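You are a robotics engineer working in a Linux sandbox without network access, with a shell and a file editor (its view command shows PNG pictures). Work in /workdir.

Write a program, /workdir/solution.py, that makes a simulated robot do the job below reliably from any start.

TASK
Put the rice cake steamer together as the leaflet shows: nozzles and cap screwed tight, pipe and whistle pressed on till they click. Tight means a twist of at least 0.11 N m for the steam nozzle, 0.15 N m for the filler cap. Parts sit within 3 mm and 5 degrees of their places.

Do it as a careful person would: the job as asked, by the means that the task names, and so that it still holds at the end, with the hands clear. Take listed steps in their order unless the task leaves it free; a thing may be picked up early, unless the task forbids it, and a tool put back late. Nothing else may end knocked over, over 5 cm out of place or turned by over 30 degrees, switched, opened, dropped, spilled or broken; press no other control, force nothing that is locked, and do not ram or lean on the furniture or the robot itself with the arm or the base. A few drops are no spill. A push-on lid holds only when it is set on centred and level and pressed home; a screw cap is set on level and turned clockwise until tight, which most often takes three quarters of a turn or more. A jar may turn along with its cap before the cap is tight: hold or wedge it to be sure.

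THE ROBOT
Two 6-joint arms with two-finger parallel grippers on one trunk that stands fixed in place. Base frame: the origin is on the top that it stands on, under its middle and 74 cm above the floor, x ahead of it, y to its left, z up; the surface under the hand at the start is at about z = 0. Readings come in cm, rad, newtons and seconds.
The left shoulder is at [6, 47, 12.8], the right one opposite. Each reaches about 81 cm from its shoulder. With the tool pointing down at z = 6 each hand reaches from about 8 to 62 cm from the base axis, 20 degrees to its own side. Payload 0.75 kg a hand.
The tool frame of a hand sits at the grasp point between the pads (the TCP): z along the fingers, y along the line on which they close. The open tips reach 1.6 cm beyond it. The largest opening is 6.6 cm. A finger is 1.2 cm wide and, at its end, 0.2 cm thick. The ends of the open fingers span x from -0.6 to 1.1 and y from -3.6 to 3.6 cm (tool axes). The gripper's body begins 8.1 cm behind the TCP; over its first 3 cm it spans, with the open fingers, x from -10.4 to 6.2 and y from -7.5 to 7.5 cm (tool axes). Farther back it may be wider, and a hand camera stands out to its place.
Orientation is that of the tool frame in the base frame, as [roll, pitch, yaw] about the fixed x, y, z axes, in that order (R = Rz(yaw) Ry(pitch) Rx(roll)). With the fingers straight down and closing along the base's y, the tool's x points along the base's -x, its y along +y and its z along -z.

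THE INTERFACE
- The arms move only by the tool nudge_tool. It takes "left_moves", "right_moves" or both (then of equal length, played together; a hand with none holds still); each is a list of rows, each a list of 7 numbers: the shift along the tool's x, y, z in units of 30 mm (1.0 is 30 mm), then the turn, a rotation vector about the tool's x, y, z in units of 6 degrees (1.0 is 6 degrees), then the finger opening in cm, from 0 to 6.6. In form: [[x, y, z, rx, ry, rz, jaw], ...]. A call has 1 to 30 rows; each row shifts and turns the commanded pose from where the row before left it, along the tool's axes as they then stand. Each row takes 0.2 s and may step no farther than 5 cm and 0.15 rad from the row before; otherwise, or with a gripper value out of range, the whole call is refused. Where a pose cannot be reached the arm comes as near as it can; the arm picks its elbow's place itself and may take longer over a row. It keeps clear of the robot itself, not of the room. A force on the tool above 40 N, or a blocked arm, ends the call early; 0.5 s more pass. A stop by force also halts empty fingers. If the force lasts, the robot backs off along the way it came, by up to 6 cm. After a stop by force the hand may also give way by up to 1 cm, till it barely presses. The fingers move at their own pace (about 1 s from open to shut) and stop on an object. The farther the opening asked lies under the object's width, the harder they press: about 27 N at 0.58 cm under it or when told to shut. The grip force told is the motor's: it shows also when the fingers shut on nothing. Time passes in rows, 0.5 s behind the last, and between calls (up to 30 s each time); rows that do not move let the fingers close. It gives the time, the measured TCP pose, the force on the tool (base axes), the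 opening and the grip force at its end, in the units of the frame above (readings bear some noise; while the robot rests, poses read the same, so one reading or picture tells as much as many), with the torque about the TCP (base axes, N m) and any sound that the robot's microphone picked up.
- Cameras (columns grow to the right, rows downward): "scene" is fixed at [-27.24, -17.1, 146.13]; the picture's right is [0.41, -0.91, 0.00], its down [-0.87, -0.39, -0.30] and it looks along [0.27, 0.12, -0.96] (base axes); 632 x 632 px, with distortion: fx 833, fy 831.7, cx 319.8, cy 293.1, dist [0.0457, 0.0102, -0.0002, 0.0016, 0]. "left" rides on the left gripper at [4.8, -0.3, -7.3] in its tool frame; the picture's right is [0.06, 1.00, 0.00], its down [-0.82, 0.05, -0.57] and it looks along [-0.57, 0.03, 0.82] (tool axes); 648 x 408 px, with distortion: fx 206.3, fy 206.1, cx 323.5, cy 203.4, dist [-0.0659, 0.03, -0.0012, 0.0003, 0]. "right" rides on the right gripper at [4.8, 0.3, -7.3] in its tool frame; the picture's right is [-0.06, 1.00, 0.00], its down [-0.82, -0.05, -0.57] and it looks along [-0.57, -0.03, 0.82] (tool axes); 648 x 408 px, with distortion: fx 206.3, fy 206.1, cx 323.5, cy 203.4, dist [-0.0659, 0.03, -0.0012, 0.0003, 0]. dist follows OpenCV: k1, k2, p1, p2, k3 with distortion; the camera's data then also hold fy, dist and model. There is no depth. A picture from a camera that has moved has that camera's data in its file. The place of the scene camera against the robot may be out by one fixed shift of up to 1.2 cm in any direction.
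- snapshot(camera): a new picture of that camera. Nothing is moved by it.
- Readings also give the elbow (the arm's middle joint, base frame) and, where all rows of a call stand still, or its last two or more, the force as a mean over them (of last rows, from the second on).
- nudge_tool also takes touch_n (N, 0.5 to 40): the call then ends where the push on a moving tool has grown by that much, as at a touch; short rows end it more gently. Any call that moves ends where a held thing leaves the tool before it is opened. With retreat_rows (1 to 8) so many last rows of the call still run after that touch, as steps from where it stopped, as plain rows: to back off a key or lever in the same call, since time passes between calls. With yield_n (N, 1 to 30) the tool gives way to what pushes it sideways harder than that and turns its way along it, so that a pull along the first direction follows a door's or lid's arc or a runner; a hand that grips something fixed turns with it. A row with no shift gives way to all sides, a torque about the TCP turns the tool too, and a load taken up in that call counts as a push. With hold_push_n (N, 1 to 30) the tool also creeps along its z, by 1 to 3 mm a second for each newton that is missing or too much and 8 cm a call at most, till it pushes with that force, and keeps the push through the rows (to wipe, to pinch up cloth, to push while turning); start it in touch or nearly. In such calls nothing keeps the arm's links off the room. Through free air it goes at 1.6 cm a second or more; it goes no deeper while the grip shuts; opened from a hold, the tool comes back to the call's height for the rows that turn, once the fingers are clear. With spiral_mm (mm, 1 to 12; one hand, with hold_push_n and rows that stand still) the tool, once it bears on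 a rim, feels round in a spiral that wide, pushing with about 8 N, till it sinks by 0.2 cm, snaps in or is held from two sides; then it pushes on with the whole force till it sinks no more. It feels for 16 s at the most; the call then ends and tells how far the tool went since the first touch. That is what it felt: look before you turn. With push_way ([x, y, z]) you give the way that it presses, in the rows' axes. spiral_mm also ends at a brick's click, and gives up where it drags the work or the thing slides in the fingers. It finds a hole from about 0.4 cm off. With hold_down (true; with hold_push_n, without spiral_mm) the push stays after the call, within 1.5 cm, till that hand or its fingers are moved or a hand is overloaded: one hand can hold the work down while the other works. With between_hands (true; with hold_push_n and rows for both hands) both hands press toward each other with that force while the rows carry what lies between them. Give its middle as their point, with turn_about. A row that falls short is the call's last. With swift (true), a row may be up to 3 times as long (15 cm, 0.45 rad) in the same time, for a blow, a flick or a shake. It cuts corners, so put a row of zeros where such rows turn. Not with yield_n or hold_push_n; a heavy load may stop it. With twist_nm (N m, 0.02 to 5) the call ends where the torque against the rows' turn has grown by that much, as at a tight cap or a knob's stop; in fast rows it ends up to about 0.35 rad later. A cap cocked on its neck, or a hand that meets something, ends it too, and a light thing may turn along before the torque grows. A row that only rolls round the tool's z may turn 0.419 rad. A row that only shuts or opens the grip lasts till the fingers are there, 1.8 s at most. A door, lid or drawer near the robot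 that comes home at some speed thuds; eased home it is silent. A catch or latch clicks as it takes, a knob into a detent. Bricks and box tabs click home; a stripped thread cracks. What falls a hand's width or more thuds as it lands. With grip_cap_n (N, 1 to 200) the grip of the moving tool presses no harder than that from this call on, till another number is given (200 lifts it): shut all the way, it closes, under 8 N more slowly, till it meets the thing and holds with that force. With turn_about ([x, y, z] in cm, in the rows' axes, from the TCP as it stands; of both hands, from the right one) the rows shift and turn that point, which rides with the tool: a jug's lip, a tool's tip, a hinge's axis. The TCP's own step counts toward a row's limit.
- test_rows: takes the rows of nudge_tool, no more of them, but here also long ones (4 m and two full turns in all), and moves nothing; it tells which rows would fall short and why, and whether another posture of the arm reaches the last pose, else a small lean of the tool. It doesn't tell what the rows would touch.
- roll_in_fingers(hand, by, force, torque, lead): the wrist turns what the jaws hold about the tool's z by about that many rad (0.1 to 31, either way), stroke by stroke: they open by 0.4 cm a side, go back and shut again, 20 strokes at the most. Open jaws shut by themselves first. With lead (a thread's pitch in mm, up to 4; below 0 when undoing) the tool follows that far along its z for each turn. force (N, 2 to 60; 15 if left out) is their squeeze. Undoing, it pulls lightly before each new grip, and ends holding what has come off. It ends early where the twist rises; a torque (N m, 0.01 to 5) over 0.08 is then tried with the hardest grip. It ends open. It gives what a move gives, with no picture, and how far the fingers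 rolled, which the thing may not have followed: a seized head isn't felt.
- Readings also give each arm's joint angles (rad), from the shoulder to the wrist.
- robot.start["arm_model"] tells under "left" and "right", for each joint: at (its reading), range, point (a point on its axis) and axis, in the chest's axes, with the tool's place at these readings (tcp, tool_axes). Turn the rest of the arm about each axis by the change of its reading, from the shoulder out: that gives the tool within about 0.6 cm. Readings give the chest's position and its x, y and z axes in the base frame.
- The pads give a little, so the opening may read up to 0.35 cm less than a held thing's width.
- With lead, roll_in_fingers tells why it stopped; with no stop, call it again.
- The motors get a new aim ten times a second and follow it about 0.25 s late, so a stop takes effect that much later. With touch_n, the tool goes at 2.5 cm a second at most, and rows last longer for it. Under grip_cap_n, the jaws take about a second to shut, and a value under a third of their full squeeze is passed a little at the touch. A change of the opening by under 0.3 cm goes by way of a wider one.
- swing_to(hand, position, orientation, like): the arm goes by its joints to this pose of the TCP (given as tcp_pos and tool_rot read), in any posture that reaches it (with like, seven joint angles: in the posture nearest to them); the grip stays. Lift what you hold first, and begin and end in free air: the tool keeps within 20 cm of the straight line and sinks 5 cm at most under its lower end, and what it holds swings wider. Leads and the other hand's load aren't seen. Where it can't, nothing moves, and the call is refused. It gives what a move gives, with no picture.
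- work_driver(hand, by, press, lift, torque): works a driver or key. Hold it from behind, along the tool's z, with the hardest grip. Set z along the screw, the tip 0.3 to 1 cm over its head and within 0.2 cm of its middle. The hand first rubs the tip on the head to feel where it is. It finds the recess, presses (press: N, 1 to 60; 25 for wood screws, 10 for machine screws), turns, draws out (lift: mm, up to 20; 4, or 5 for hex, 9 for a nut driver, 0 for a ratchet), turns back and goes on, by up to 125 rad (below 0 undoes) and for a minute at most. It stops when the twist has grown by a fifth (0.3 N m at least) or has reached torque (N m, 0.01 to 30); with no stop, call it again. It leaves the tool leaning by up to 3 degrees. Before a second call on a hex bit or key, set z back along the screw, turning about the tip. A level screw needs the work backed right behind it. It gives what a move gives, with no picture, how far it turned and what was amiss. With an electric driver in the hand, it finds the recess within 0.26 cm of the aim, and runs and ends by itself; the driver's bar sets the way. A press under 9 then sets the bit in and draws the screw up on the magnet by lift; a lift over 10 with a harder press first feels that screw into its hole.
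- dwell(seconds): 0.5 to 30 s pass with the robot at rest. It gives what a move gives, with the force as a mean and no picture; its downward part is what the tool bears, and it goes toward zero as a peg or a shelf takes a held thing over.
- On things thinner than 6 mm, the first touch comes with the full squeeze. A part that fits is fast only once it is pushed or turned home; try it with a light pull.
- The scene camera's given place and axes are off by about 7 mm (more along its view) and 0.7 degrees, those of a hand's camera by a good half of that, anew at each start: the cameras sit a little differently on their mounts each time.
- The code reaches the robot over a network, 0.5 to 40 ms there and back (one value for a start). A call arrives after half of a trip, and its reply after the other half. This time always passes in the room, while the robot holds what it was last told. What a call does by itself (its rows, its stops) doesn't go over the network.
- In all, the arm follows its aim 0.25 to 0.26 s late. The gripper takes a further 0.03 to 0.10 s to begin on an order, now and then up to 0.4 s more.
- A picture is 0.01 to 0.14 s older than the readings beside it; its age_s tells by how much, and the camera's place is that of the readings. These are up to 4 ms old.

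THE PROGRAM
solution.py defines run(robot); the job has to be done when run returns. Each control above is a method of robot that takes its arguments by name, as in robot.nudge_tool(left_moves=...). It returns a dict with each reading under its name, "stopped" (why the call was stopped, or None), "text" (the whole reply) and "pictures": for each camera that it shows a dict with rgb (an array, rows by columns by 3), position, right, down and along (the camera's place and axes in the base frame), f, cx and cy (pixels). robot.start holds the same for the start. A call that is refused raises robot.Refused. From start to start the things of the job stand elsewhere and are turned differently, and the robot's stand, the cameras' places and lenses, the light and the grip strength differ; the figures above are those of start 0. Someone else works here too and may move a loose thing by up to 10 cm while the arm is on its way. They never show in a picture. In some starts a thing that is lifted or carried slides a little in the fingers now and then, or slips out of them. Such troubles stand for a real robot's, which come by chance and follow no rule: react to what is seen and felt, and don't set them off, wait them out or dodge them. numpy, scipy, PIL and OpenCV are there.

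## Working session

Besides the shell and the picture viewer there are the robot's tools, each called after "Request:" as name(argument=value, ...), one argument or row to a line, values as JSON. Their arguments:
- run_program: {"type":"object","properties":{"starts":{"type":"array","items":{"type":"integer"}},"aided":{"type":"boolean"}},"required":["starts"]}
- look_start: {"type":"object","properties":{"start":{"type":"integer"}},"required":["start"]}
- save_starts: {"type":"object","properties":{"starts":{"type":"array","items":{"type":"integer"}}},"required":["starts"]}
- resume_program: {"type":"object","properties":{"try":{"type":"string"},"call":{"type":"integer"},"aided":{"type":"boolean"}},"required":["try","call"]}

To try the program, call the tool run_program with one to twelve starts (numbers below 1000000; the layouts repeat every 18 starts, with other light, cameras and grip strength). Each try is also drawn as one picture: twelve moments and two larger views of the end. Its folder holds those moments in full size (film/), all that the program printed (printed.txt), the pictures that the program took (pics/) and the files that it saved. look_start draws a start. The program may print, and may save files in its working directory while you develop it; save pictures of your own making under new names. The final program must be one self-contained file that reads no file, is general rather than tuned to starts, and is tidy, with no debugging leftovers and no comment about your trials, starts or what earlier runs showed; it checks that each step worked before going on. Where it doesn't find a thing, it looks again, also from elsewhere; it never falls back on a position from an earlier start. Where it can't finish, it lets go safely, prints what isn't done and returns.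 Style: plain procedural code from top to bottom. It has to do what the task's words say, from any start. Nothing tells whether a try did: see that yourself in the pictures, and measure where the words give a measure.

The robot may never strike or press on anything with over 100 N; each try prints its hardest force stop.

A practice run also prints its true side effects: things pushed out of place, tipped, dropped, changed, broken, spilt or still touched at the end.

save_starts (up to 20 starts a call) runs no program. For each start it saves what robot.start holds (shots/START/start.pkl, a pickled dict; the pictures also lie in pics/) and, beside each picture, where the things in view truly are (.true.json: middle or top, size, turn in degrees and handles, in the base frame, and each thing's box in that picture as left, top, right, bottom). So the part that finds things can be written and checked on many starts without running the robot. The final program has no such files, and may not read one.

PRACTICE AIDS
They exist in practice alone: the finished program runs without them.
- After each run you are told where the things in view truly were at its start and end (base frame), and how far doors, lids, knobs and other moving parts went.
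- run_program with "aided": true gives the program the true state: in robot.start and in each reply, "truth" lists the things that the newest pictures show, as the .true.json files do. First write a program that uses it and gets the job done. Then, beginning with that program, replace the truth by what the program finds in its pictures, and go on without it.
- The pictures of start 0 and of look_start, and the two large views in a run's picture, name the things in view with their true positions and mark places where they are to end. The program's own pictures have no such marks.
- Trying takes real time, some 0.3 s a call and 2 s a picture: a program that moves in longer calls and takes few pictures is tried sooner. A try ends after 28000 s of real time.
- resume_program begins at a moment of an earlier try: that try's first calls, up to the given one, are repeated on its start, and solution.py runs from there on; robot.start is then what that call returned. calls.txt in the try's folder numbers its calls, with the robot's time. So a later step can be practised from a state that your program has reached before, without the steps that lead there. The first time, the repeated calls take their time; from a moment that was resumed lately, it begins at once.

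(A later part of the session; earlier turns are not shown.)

Request:
run_program(
  starts=[77,78,79,80,81,82,83,84,85,86,87,88],
)

```text
start 77: the program ran to its end; ended at 1508 s after 936 calls; force stops 0; side effects: none; picture: runs/046_start77/film.png
truly, at the start (base frame, cm): boiler middle [16.5, 2.5, 5.1], turned -82.0 degrees; bamboo mould middle [28.8, 34.4, 4.3], turned 92.0 degrees; mould lid middle [29.0, 26.4, 2.4], turned 92.0 degrees; bamboo mould middle [21.4, 34.2, 4.3], turned 92.0 degrees; mould lid middle [21.6, 26.2, 2.4], turned 92.0 degrees; bamboo mould middle [14.0, 33.9, 4.3], turned 92.0 degrees; mould lid middle [14.2, 25.9, 2.4], turned 92.0 degrees; bamboo mould middle [6.6, 33.7, 4.3], turned 92.0 degrees; mould lid middle [6.8, 25.7, 2.4], turned 92.0 degrees; sealing ring middle [3.7, -28.5, 1.9], turned 90.0 degrees; steam nozzle middle [25.9, -20.5, 2.1], turned 90.0 degrees; steam nozzle middle [18.5, -20.5, 2.1], turned 90.0 degrees; steam nozzle middle [11.1, -20.5, 2.1], turned 90.0 degrees; steam nozzle middle [3.7, -20.5, 2.1], turned 90.0 degrees; filler cap middle [11.1, -28.5, 1.8], turned 90.0 degrees; whistle pipe middle [25.9, -28.5, 4.1], turned 90.0 degrees
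truly, at the end (base frame, cm): boiler middle [16.5, 2.5, 5.1], turned -83.0 degrees; bamboo mould middle [14.4, -7.7, 13.1], turned 73.0 degrees; mould lid middle [14.5, -7.6, 17.4], turned 50.0 degrees; bamboo mould middle [13.6, -1.1, 13.1], turned 88.0 degrees; mould lid middle [13.5, -1.1, 17.4], turned 122.0 degrees; bamboo mould middle [12.6, 5.4, 13.1], turned -161.0 degrees; mould lid middle [12.6, 5.5, 17.4], turned 134.0 degrees; bamboo mould middle [11.9, 11.9, 13.1], turned -32.0 degrees; mould lid middle [11.9, 11.9, 17.4], turned 158.0 degrees; sealing ring middle [19.6, 9.5, 8.7], turned -60.0 degrees; steam nozzle middle [11.9, 11.9, 9.7], turned 172.0 degrees; steam nozzle middle [12.7, 5.4, 9.7], turned 96.0 degrees; steam nozzle middle [13.5, -1.2, 9.7], turned 55.0 degrees; steam nozzle middle [14.3, -7.7, 9.7], turned 33.0 degrees; filler cap middle [19.7, 9.6, 9.9], turned -8.0 degrees; whistle pipe middle [21.3, -3.5, 11.7], turned 17.0 degrees
Trouble: the nozzle is not where it was

start 78: the program ran to its end; ended at 1449 s after 808 calls; force stops 0; side effects: none; picture: runs/046_start78/film.png
truly, at the start (base frame, cm): boiler middle [16.2, -1.8, 5.1], turned -84.0 degrees; bamboo mould middle [27.7, 29.8, 4.3], turned 81.0 degrees; mould lid middle [26.4, 21.9, 2.4], turned 81.0 degrees; bamboo mould middle [20.4, 31.0, 4.3], turned 81.0 degrees; mould lid middle [19.1, 23.1, 2.4], turned 81.0 degrees; bamboo mould middle [13.1, 32.2, 4.3], turned 81.0 degrees; mould lid middle [11.8, 24.3, 2.4], turned 81.0 degrees; bamboo mould middle [5.8, 33.4, 4.3], turned 81.0 degrees; mould lid middle [4.5, 25.5, 2.4], turned 81.0 degrees; sealing ring middle [3.7, -33.5, 1.9], turned 90.0 degrees; steam nozzle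 middle [25.9, -25.5, 2.1], turned 90.0 degrees; steam nozzle middle [18.5, -25.5, 2.1], turned 90.0 degrees; steam nozzle middle [11.1, -25.5, 2.1], turned 90.0 degrees; steam nozzle middle [3.7, -25.5, 2.1], turned 90.0 degrees; filler cap middle [11.1, -33.5, 1.8], turned 90.0 degrees; whistle pipe middle [25.9, -33.5, 4.1], turned 90.0 degrees
truly, at the end (base frame, cm): boiler middle [16.0, -2.3, 5.1], turned -84.0 degrees; bamboo mould middle [13.8, -12.6, 13.1], turned -117.0 degrees; mould lid middle [13.8, -12.6, 17.4], turned 56.0 degrees; bamboo mould middle [13.0, -6.1, 13.1], turned 60.0 degrees; mould lid middle [13.0, -6.0, 17.4], turned 74.0 degrees; bamboo mould middle [12.3, 0.6, 13.1], turned 87.0 degrees; mould lid middle [12.4, 0.6, 17.4], turned 105.0 degrees; bamboo mould middle [11.6, 7.2, 13.1], turned 140.0 degrees; mould lid middle [11.7, 7.2, 17.4], turned 122.0 degrees; sealing ring middle [19.3, 4.7, 8.7], turned -79.0 degrees; steam nozzle middle [11.5, 7.2, 9.7], turned 119.0 degrees; steam nozzle middle [12.3, 0.6, 9.7], turned 85.0 degrees; steam nozzle middle [13.0, -6.0, 9.7], turned 54.0 degrees; steam nozzle middle [13.7, -12.5, 9.7], turned 41.0 degrees; filler cap middle [19.3, 4.7, 9.9], turned -66.0 degrees; whistle pipe middle [20.7, -8.4, 11.7], turned 106.0 degrees

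start 79: the program ran to its end; ended at 1412 s after 1003 calls; force stops 0; side effects: none; picture: runs/046_start79/film.png
truly, at the start (base frame, cm): boiler middle [14.7, 3.6, 5.1], turned -87.0 degrees; bamboo mould middle [28.2, 34.3, 4.3], turned 89.0 degrees; mould lid middle [28.1, 26.3, 2.4], turned 89.0 degrees; bamboo mould middle [20.8, 34.4, 4.3], turned 89.0 degrees; mould lid middle [20.7, 26.4, 2.4], turned 89.0 degrees; bamboo mould middle [13.4, 34.6, 4.3], turned 89.0 degrees; mould lid middle [13.3, 26.6, 2.4], turned 89.0 degrees; bamboo mould middle [6.5, 34.0, 4.3], turned 81.0 degrees; mould lid middle [5.9, 26.7, 2.4], turned 89.0 degrees; sealing ring middle [6.2, -28.5, 1.9], turned 93.0 degrees; steam nozzle middle [27.9, -19.2, 2.1], turned 93.0 degrees; steam nozzle middle [20.5, -19.6, 2.1], turned 93.0 degrees; steam nozzle middle [13.2, -20.1, 2.1], turned 93.0 degrees; steam nozzle middle [5.8, -20.5, 2.1], turned 93.0 degrees; filler cap middle [13.6, -28.0, 1.8], turned 93.0 degrees; whistle pipe middle [28.4, -27.2, 4.1], turned 93.0 degrees
truly, at the end (base frame, cm): boiler middle [14.9, 3.6, 5.1], turned -88.0 degrees; bamboo mould middle [11.8, -6.4, 13.1], turned 41.0 degrees; mould lid middle [18.3, 3.1, 10.0], turned 24.0 degrees; bamboo mould middle [11.5, 0.2, 13.1], turned 67.0 degrees; mould lid middle [20.7, 26.4, 2.4], turned 89.0 degrees; bamboo mould middle [11.3, 6.8, 13.1], turned 73.0 degrees; mould lid middle [13.3, 26.6, 2.4], turned 89.0 degrees; bamboo mould middle [11.0, 13.4, 13.1], turned 82.0 degrees; mould lid middle [5.9, 26.7, 2.4], turned 89.0 degrees; sealing ring middle [18.6, 10.4, 8.7], turned -148.0 degrees; steam nozzle middle [11.1, 13.4, 9.7], turned -177.0 degrees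; steam nozzle middle [11.4, 6.8, 9.7], turned 129.0 degrees; steam nozzle middle [11.6, 0.2, 9.7], turned 69.0 degrees; steam nozzle middle [11.9, -6.4, 9.7], turned 52.0 degrees; filler cap middle [18.6, 10.4, 9.9], turned 19.0 degrees; whistle pipe middle [19.1, -2.8, 11.7], turned 8.0 degrees
Trouble: the hand has no room at the place of the lid
Trouble: the hand has no room at the place of the lid
Trouble: the hand has no room at the place of the lid
Trouble: the hand has no room at the place of the lid
Trouble: there is no room to set the lid down
Trouble: there is no room to set the lid down
Trouble: there is no room to set the lid down
Trouble: there is no room to set the lid down
Trouble: there is no room to set the lid down
Trouble: there is no room to set the lid down
Stopped: the lid could not be put on. Not done: lid, lid, lid, lid.
The part could not be set down properly: there is no room to set the lid down

start 80: the program ran to its end; ended at 1520 s after 833 calls; force stops 0; side effects: none; picture: runs/046_start80/film.png
truly, at the start (base frame, cm): boiler middle [14.1, 2.0, 5.1], turned -88.0 degrees; bamboo mould middle [24.4, 32.8, 4.3], turned 89.0 degrees; mould lid middle [24.3, 24.8, 2.4], turned 89.0 degrees; bamboo mould middle [17.0, 32.9, 4.3], turned 89.0 degrees; mould lid middle [16.9, 24.9, 2.4], turned 89.0 degrees; bamboo mould middle [9.6, 33.0, 4.3], turned 89.0 degrees; mould lid middle [9.5, 25.0, 2.4], turned 89.0 degrees; bamboo mould middle [2.2, 33.1, 4.3], turned 89.0 degrees; mould lid middle [2.1, 25.1, 2.4], turned 89.0 degrees; sealing ring middle [5.4, -29.4, 1.9], turned 88.0 degrees; steam nozzle middle [27.9, -22.3, 2.1], turned 88.0 degrees; steam nozzle middle [20.5, -22.0, 2.1], turned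 88.0 degrees; steam nozzle middle [13.1, -21.7, 2.1], turned 88.0 degrees; steam nozzle middle [5.8, -21.4, 2.1], turned 88.0 degrees; filler cap middle [12.8, -29.7, 1.8], turned 88.0 degrees; whistle pipe middle [27.6, -30.3, 4.1], turned 88.0 degrees
truly, at the end (base frame, cm): boiler middle [14.2, 1.9, 5.1], turned -88.0 degrees; bamboo mould middle [11.1, -8.1, 13.1], turned 41.0 degrees; mould lid middle [11.2, -8.2, 17.4], turned 47.0 degrees; bamboo mould middle [11.0, -1.5, 13.1], turned 82.0 degrees; mould lid middle [11.0, -1.6, 17.4], turned 5.0 degrees; bamboo mould middle [10.6, 5.0, 13.1], turned 107.0 degrees; mould lid middle [10.6, 4.9, 17.4], turned 89.0 degrees; bamboo mould middle [10.4, 11.6, 13.1], turned 128.0 degrees; mould lid middle [10.5, 11.6, 17.4], turned 161.0 degrees; sealing ring middle [17.9, 8.7, 8.7], turned -57.0 degrees; steam nozzle middle [10.4, 11.7, 9.7], turned 166.0 degrees; steam nozzle middle [10.7, 5.1, 9.7], turned 106.0 degrees; steam nozzle middle [10.9, -1.5, 9.7], turned 31.0 degrees; steam nozzle middle [11.1, -8.1, 9.7], turned 40.0 degrees; filler cap middle [17.9, 8.7, 9.9], turned -7.0 degrees; whistle pipe middle [18.4, -4.5, 11.7], turned 9.0 degrees
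Trouble: the nozzle is not where it was

start 81: the program ran to its end; ended at 1491 s after 950 calls; force stops 0; side effects: none; picture: runs/046_start81/film.png
truly, at the start (base frame, cm): boiler middle [17.3, 3.0, 5.1], turned -93.0 degrees; bamboo mould middle [26.1, 35.7, 4.3], turned 89.0 degrees; mould lid middle [26.0, 27.7, 2.4], turned 89.0 degrees; bamboo mould middle [18.7, 35.8, 4.3], turned 89.0 degrees; mould lid middle [18.6, 27.8, 2.4], turned 89.0 degrees; bamboo mould middle [11.6, 35.5, 4.3], turned 82.0 degrees; mould lid middle [11.2, 27.9, 2.4], turned 89.0 degrees; bamboo mould middle [4.0, 32.1, 4.3], turned 107.0 degrees; mould lid middle [3.8, 28.0, 2.4], turned 89.0 degrees; sealing ring middle [4.5, -30.1, 1.9], turned 91.0 degrees; steam nozzle middle [26.6, -21.7, 2.1], turned 91.0 degrees; steam nozzle middle [19.2, -21.8, 2.1], turned 91.0 degrees; steam nozzle middle [11.8, -22.0, 2.1], turned 91.0 degrees; steam nozzle middle [4.4, -22.1, 2.1], turned 91.0 degrees; filler cap middle [11.9, -30.0, 1.8], turned 91.0 degrees; whistle pipe middle [26.7, -29.7, 4.1], turned 91.0 degrees
truly, at the end (base frame, cm): boiler middle [17.3, 3.4, 5.1], turned -93.0 degrees; bamboo mould middle [13.4, -6.3, 13.1], turned 35.0 degrees; mould lid middle [13.4, -6.2, 17.4], turned 53.0 degrees; bamboo mould middle [13.8, 0.3, 13.1], turned -178.0 degrees; mould lid middle [13.7, 0.3, 17.4], turned 101.0 degrees; bamboo mould middle [14.0, 6.9, 13.1], turned 88.0 degrees; mould lid middle [14.0, 7.0, 17.4], turned 101.0 degrees; bamboo mould middle [14.4, 13.5, 13.1], turned -103.0 degrees; mould lid middle [14.4, 13.6, 17.4], turned 125.0 degrees; sealing ring middle [21.6, 9.8, 8.7], turned -152.0 degrees; steam nozzle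 middle [14.4, 13.5, 9.7], turned 139.0 degrees; steam nozzle middle [14.1, 6.9, 9.7], turned 123.0 degrees; steam nozzle middle [13.7, 0.3, 9.7], turned 38.0 degrees; steam nozzle middle [13.4, -6.3, 9.7], turned 43.0 degrees; filler cap middle [21.6, 9.8, 9.9], turned 178.0 degrees; whistle pipe middle [21.0, -3.4, 11.7], turned 108.0 degrees
Trouble: the left hand was stopped on its way

start 82: the program ran to its end; ended at 1408 s after 780 calls; force stops 0; side effects: none; picture: runs/046_start82/film.png
truly, at the start (base frame, cm): boiler middle [16.8, 2.5, 5.1], turned -89.0 degrees; bamboo mould middle [28.3, 35.7, 4.3], turned 89.0 degrees; mould lid middle [28.2, 27.7, 2.4], turned 89.0 degrees; bamboo mould middle [20.9, 35.8, 4.3], turned 89.0 degrees; mould lid middle [20.8, 27.8, 2.4], turned 89.0 degrees; bamboo mould middle [13.5, 35.9, 4.3], turned 89.0 degrees; mould lid middle [13.4, 27.9, 2.4], turned 89.0 degrees; bamboo mould middle [8.5, 32.4, 4.3], turned 84.0 degrees; mould lid middle [6.0, 28.0, 2.4], turned 89.0 degrees; sealing ring middle [5.8, -29.9, 1.9], turned 92.0 degrees; steam nozzle middle [27.6, -20.9, 2.1], turned 92.0 degrees; steam nozzle middle [20.2, -21.2, 2.1], turned 92.0 degrees; steam nozzle middle [12.8, -21.5, 2.1], turned 92.0 degrees; steam nozzle middle [5.4, -21.9, 2.1], turned 92.0 degrees; filler cap middle [13.2, -29.5, 1.8], turned 92.0 degrees; whistle pipe middle [27.9, -28.9, 4.1], turned 92.0 degrees
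truly, at the end (base frame, cm): boiler middle [16.6, 2.5, 5.1], turned -88.0 degrees; bamboo mould middle [13.5, -7.6, 13.1], turned 65.0 degrees; mould lid middle [13.5, -7.5, 17.4], turned 47.0 degrees; bamboo mould middle [13.4, -0.9, 13.1], turned 78.0 degrees; mould lid middle [13.3, -0.9, 17.4], turned 113.0 degrees; bamboo mould middle [13.2, 5.7, 13.1], turned 72.0 degrees; mould lid middle [13.2, 5.7, 17.4], turned 95.0 degrees; bamboo mould middle [12.9, 12.2, 13.1], turned 103.0 degrees; mould lid middle [13.0, 12.1, 17.4], turned 120.0 degrees; sealing ring middle [20.4, 9.1, 8.7], turned -56.0 degrees; steam nozzle middle [12.9, 12.3, 9.7], turned 164.0 degrees; steam nozzle middle [13.1, 5.7, 9.7], turned 128.0 degrees; steam nozzle middle [13.3, -0.9, 9.7], turned 51.0 degrees; steam nozzle middle [13.5, -7.5, 9.7], turned 50.0 degrees; filler cap middle [20.4, 9.2, 9.9], turned 11.0 degrees; whistle pipe middle [20.8, -4.0, 11.7], turned 75.0 degrees

start 83: the program ran to its end; ended at 1445 s after 800 calls; force stops 0; side effects: none; picture: runs/046_start83/film.png
truly, at the start (base frame, cm): boiler middle [16.3, -1.3, 5.1], turned -94.0 degrees; bamboo mould middle [28.2, 30.6, 4.3], turned 82.0 degrees; mould lid middle [27.0, 22.6, 2.4], turned 82.0 degrees; bamboo mould middle [20.8, 31.6, 4.3], turned 82.0 degrees; mould lid middle [19.7, 23.7, 2.4], turned 82.0 degrees; bamboo mould middle [13.5, 32.6, 4.3], turned 82.0 degrees; mould lid middle [12.4, 24.7, 2.4], turned 82.0 degrees; bamboo mould middle [6.2, 33.7, 4.3], turned 82.0 degrees; mould lid middle [5.1, 25.8, 2.4], turned 82.0 degrees; sealing ring middle [6.3, -34.1, 1.9], turned 91.0 degrees; steam nozzle middle [28.3, -25.7, 2.1], turned 91.0 degrees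; steam nozzle middle [20.9, -25.8, 2.1], turned 91.0 degrees; steam nozzle middle [13.5, -26.0, 2.1], turned 91.0 degrees; steam nozzle middle [6.1, -26.1, 2.1], turned 91.0 degrees; filler cap middle [13.7, -34.0, 1.8], turned 91.0 degrees; whistle pipe middle [28.4, -33.7, 4.1], turned 91.0 degrees
truly, at the end (base frame, cm): boiler middle [16.3, -1.5, 5.1], turned -94.0 degrees; bamboo mould middle [12.3, -11.2, 13.1], turned 15.0 degrees; mould lid middle [12.3, -11.2, 17.4], turned 33.0 degrees; bamboo mould middle [12.8, -4.5, 13.1], turned 90.0 degrees; mould lid middle [12.8, -4.5, 17.4], turned 58.0 degrees; bamboo mould middle [13.1, 2.1, 13.1], turned -153.0 degrees; mould lid middle [13.2, 2.1, 17.4], turned 94.0 degrees; bamboo mould middle [13.7, 8.5, 13.1], turned -61.0 degrees; mould lid middle [13.7, 8.5, 17.4], turned 147.0 degrees; sealing ring middle [20.7, 4.8, 8.7], turned 169.0 degrees; steam nozzle middle [13.6, 8.6, 9.7], turned 135.0 degrees; steam nozzle middle [13.2, 2.1, 9.7], turned 81.0 degrees; steam nozzle middle [12.7, -4.5, 9.7], turned 94.0 degrees; steam nozzle middle [12.2, -11.1, 9.7], turned 32.0 degrees; filler cap middle [20.8, 4.8, 9.9], turned -62.0 degrees; whistle pipe middle [19.9, -8.3, 11.7], turned 3.0 degrees

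start 84: the program ran to its end; ended at 1471 s after 909 calls; force stops 0; side effects: none; picture: runs/046_start84/film.png
truly, at the start (base frame, cm): boiler middle [17.5, -3.3, 5.1], turned -91.0 degrees; bamboo mould middle [24.3, 31.2, 4.3], turned 86.0 degrees; mould lid middle [23.7, 23.2, 2.4], turned 86.0 degrees; bamboo mould middle [16.9, 31.7, 4.3], turned 86.0 degrees; mould lid middle [16.4, 23.7, 2.4], turned 86.0 degrees; bamboo mould middle [9.5, 32.2, 4.3], turned 86.0 degrees; mould lid middle [9.0, 24.2, 2.4], turned 86.0 degrees; bamboo mould middle [2.1, 32.6, 4.3], turned 86.0 degrees; mould lid middle [1.6, 24.7, 2.4], turned 86.0 degrees; sealing ring middle [4.1, -34.1, 1.9], turned 92.0 degrees; steam nozzle middle [26.0, -25.5, 2.1], turned 92.0 degrees; steam nozzle middle [18.6, -25.7, 2.1], turned 92.0 degrees; steam nozzle middle [11.2, -25.9, 2.1], turned 92.0 degrees; steam nozzle middle [3.8, -26.1, 2.1], turned 92.0 degrees; filler cap middle [11.5, -33.9, 1.8], turned 92.0 degrees; whistle pipe middle [26.2, -33.5, 4.1], turned 92.0 degrees
truly, at the end (base frame, cm): boiler middle [17.6, -3.3, 5.1], turned -91.0 degrees; bamboo mould middle [14.0, -13.1, 13.1], turned -83.0 degrees; mould lid middle [14.1, -13.1, 17.4], turned 63.0 degrees; bamboo mould middle [14.2, -6.5, 13.1], turned -9.0 degrees; mould lid middle [14.2, -6.5, 17.4], turned 111.0 degrees; bamboo mould middle [14.3, 0.1, 13.1], turned 80.0 degrees; mould lid middle [14.2, 0.2, 17.4], turned 122.0 degrees; bamboo mould middle [14.5, 6.7, 13.1], turned 127.0 degrees; mould lid middle [14.5, 6.8, 17.4], turned 117.0 degrees; sealing ring middle [21.7, 3.2, 8.7], turned 156.0 degrees; steam nozzle middle [14.5, 6.7, 9.7], turned 123.0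 degrees; steam nozzle middle [14.1, -6.5, 9.7], turned 51.0 degrees; steam nozzle middle [14.0, -13.1, 9.7], turned 43.0 degrees; filler cap middle [21.8, 3.2, 9.9], turned -66.0 degrees; whistle pipe middle [21.5, -10.0, 11.7], turned -4.0 degrees; whistle middle [21.5, -10.0, 15.3], turned 110.0 degrees
Trouble: the cap is not where it was

start 85: the program ran to its end; ended at 1400 s after 752 calls; force stops 0; side effects: none; picture: runs/046_start85/film.png
truly, at the start (base frame, cm): boiler middle [16.2, 3.9, 5.1], turned -95.0 degrees; bamboo mould middle [27.3, 35.9, 4.3], turned 92.0 degrees; mould lid middle [27.6, 27.9, 2.4], turned 92.0 degrees; bamboo mould middle [19.9, 35.6, 4.3], turned 92.0 degrees; mould lid middle [20.2, 27.6, 2.4], turned 92.0 degrees; bamboo mould middle [12.5, 35.3, 4.3], turned 92.0 degrees; mould lid middle [12.8, 27.4, 2.4], turned 92.0 degrees; bamboo mould middle [5.7, 33.8, 4.3], turned 78.0 degrees; mould lid middle [5.4, 27.1, 2.4], turned 92.0 degrees; sealing ring middle [5.1, -28.5, 1.9], turned 86.0 degrees; steam nozzle middle [27.8, -22.0, 2.1], turned 86.0 degrees; steam nozzle middle [20.4, -21.5, 2.1], turned 86.0 degrees; steam nozzle middle [13.0, -21.0, 2.1], turned 86.0 degrees; steam nozzle middle [5.6, -20.5, 2.1], turned 86.0 degrees; filler cap middle [12.5, -29.0, 1.8], turned 86.0 degrees; whistle pipe middle [27.2, -30.0, 4.1], turned 86.0 degrees
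truly, at the end (base frame, cm): boiler middle [16.2, 4.1, 5.1], turned -94.0 degrees; bamboo mould middle [12.0, -5.5, 13.1], turned 43.0 degrees; mould lid middle [12.1, -5.4, 17.4], turned 51.0 degrees; bamboo mould middle [12.5, 1.1, 13.1], turned 75.0 degrees; mould lid middle [12.6, 1.2, 17.4], turned 74.0 degrees; bamboo mould middle [13.1, 7.6, 13.1], turned 99.0 degrees; mould lid middle [13.2, 7.6, 17.4], turned 80.0 degrees; bamboo mould middle [13.4, 14.2, 13.1], turned 97.0 degrees; mould lid middle [13.5, 14.2, 17.4], turned 116.0 degrees; sealing ring middle [20.6, 10.3, 8.7], turned -148.0 degrees; steam nozzle middle [13.5, 14.2, 9.7], turned 160.0 degrees; steam nozzle middle [13.0, 7.6, 9.7], turned 98.0 degrees; steam nozzle middle [12.5, 1.0, 9.7], turned 45.0 degrees; steam nozzle middle [12.1, -5.5, 9.7], turned 38.0 degrees; filler cap middle [20.6, 10.4, 9.9], turned 156.0 degrees; whistle pipe middle [19.7, -2.8, 11.7], turned 68.0 degrees

start 86: the program ran to its end; ended at 1483 s after 802 calls; force stops 0; side effects: none; picture: runs/046_start86/film.png
truly, at the start (base frame, cm): boiler middle [14.0, 2.2, 5.1], turned -89.0 degrees; bamboo mould middle [24.0, 34.7, 4.3], turned 94.0 degrees; mould lid middle [24.5, 26.7, 2.4], turned 94.0 degrees; bamboo mould middle [16.6, 34.2, 4.3], turned 94.0 degrees; mould lid middle [17.1, 26.2, 2.4], turned 94.0 degrees; bamboo mould middle [9.2, 33.7, 4.3], turned 94.0 degrees; mould lid middle [9.8, 25.7, 2.4], turned 94.0 degrees; bamboo mould middle [1.8, 33.2, 4.3], turned 94.0 degrees; mould lid middle [2.4, 25.2, 2.4], turned 94.0 degrees; sealing ring middle [6.2, -28.0, 1.9], turned 90.0 degrees; steam nozzle middle [28.4, -20.0, 2.1], turned 90.0 degrees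; steam nozzle middle [21.0, -20.0, 2.1], turned 90.0 degrees; steam nozzle middle [13.6, -20.0, 2.1], turned 90.0 degrees; steam nozzle middle [6.2, -20.0, 2.1], turned 90.0 degrees; filler cap middle [13.6, -28.0, 1.8], turned 90.0 degrees; whistle pipe middle [28.4, -28.0, 4.1], turned 90.0 degrees
truly, at the end (base frame, cm): boiler middle [14.0, 1.8, 5.1], turned -89.0 degrees; bamboo mould middle [10.8, -8.2, 13.1], turned 50.0 degrees; mould lid middle [10.9, -8.2, 17.4], turned 46.0 degrees; bamboo mould middle [10.7, -1.7, 13.1], turned -170.0 degrees; mould lid middle [10.7, -1.7, 17.4], turned 118.0 degrees; bamboo mould middle [10.6, 5.0, 13.1], turned 142.0 degrees; mould lid middle [10.6, 5.0, 17.4], turned 100.0 degrees; bamboo mould middle [10.5, 11.6, 13.1], turned -116.0 degrees; mould lid middle [10.6, 11.6, 17.4], turned 130.0 degrees; sealing ring middle [17.9, 8.4, 8.7], turned 33.0 degrees; steam nozzle middle [10.5, 11.6, 9.7], turned -162.0 degrees; steam nozzle middle [10.6, 5.0, 9.7], turned 148.0 degrees; steam nozzle middle [10.7, -1.6, 9.7], turned 49.0 degrees; steam nozzle middle [10.8, -8.2, 9.7], turned 45.0 degrees; filler cap middle [17.9, 8.4, 9.9], turned 71.0 degrees; whistle pipe middle [18.1, -4.8, 11.7], turned 14.0 degrees
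Trouble: the nozzle is not where it was

start 87: the program ran to its end; ended at 1648 s after 952 calls; force stops 0; side effects: none; picture: runs/046_start87/film.png
truly, at the start (base frame, cm): boiler middle [16.1, 3.4, 5.1], turned -100.0 degrees; bamboo mould middle [27.2, 36.0, 4.3], turned 91.0 degrees; mould lid middle [27.3, 28.0, 2.4], turned 91.0 degrees; bamboo mould middle [19.8, 35.9, 4.3], turned 91.0 degrees; mould lid middle [19.9, 27.9, 2.4], turned 91.0 degrees; bamboo mould middle [12.4, 35.8, 4.3], turned 91.0 degrees; mould lid middle [12.5, 27.8, 2.4], turned 91.0 degrees; bamboo mould middle [6.2, 32.8, 4.3], turned 69.0 degrees; mould lid middle [5.1, 27.6, 2.4], turned 91.0 degrees; sealing ring middle [4.4, -28.4, 1.9], turned 87.0 degrees; steam nozzle middle [26.9, -21.5, 2.1], turned 87.0 degrees; steam nozzle middle [19.5, -21.1, 2.1], turned 87.0 degrees; steam nozzle middle [12.1, -20.8, 2.1], turned 87.0 degrees; steam nozzle middle [4.7, -20.4, 2.1], turned 87.0 degrees; filler cap middle [11.8, -28.8, 1.8], turned 87.0 degrees; whistle pipe middle [26.5, -29.5, 4.1], turned 87.0 degrees
truly, at the end (base frame, cm): boiler middle [16.1, 3.2, 5.1], turned -100.0 degrees; bamboo mould middle [11.2, -6.0, 13.1], turned 25.0 degrees; mould lid middle [11.1, -6.0, 17.4], turned 49.0 degrees; bamboo mould middle [12.3, 0.5, 13.1], turned 93.0 degrees; mould lid middle [12.3, 0.5, 17.4], turned 79.0 degrees; bamboo mould middle [13.3, 7.0, 13.1], turned 92.0 degrees; mould lid middle [13.3, 6.9, 17.4], turned 65.0 degrees; bamboo mould middle [14.4, 13.5, 13.1], turned 68.0 degrees; mould lid middle [14.4, 13.4, 17.4], turned 114.0 degrees; sealing ring middle [21.1, 9.1, 8.7], turned -58.0 degrees; steam nozzle middle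 [14.4, 13.6, 9.7], turned 168.0 degrees; steam nozzle middle [13.3, 7.1, 9.7], turned 94.0 degrees; steam nozzle middle [12.2, 0.6, 9.7], turned 94.0 degrees; steam nozzle middle [11.1, -5.9, 9.7], turned 75.0 degrees; filler cap middle [21.2, 9.1, 9.9], turned 7.0 degrees; whistle pipe middle [19.0, -3.9, 11.7], turned 94.0 degrees
Trouble: the right hand was stopped on its way
Trouble: the left hand was stopped on its way
Trouble: the lid is not where it was

start 88: the program ran to its end; ended at 1415 s after 788 calls; force stops 0; side effects: none; picture: runs/046_start88/film.png
truly, at the start (base frame, cm): boiler middle [15.5, -2.0, 5.1], turned -88.0 degrees; bamboo mould middle [24.1, 30.4, 4.3], turned 83.0 degrees; mould lid middle [23.2, 22.5, 2.4], turned 83.0 degrees; bamboo mould middle [16.8, 31.3, 4.3], turned 83.0 degrees; mould lid middle [15.8, 23.3, 2.4], turned 83.0 degrees; bamboo mould middle [9.4, 32.1, 4.3], turned 83.0 degrees; mould lid middle [8.5, 24.2, 2.4], turned 83.0 degrees; bamboo mould middle [2.1, 33.0, 4.3], turned 83.0 degrees; mould lid middle [1.1, 25.0, 2.4], turned 83.0 degrees; sealing ring middle [3.3, -34.2, 1.9], turned 88.0 degrees; steam nozzle middle [25.7, -26.8, 2.1], turned 88.0 degrees; steam nozzle middle [18.3, -26.6, 2.1], turned 88.0 degrees; steam nozzle middle [10.9, -26.4, 2.1], turned 88.0 degrees; steam nozzle middle [3.6, -26.2, 2.1], turned 88.0 degrees; filler cap middle [10.7, -34.4, 1.8], turned 88.0 degrees; whistle pipe middle [25.5, -34.8, 4.1], turned 88.0 degrees
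truly, at the end (base frame, cm): boiler middle [15.5, -2.4, 5.1], turned -88.0 degrees; bamboo mould middle [12.4, -12.3, 13.1], turned 2.0 degrees; mould lid middle [12.3, -12.3, 17.4], turned 47.0 degrees; bamboo mould middle [12.2, -5.7, 13.1], turned 12.0 degrees; mould lid middle [12.2, -5.6, 17.4], turned 66.0 degrees; bamboo mould middle [12.0, 0.8, 13.1], turned 113.0 degrees; mould lid middle [12.0, 0.9, 17.4], turned 143.0 degrees; bamboo mould middle [11.7, 7.5, 13.1], turned 157.0 degrees; mould lid middle [11.7, 7.5, 17.4], turned 156.0 degrees; sealing ring middle [19.2, 4.3, 8.7], turned -87.0 degrees; steam nozzle middle [11.8, 7.4, 9.7], turned 111.0 degrees; steam nozzle middle [12.0, 0.8, 9.7], turned 77.0 degrees; steam nozzle middle [12.2, -5.8, 9.7], turned 56.0 degrees; steam nozzle middle [12.4, -12.4, 9.7], turned 40.0 degrees; filler cap middle [19.3, 4.3, 9.9], turned -139.0 degrees; whistle pipe middle [19.7, -8.9, 11.7], turned 118.0 degrees
```

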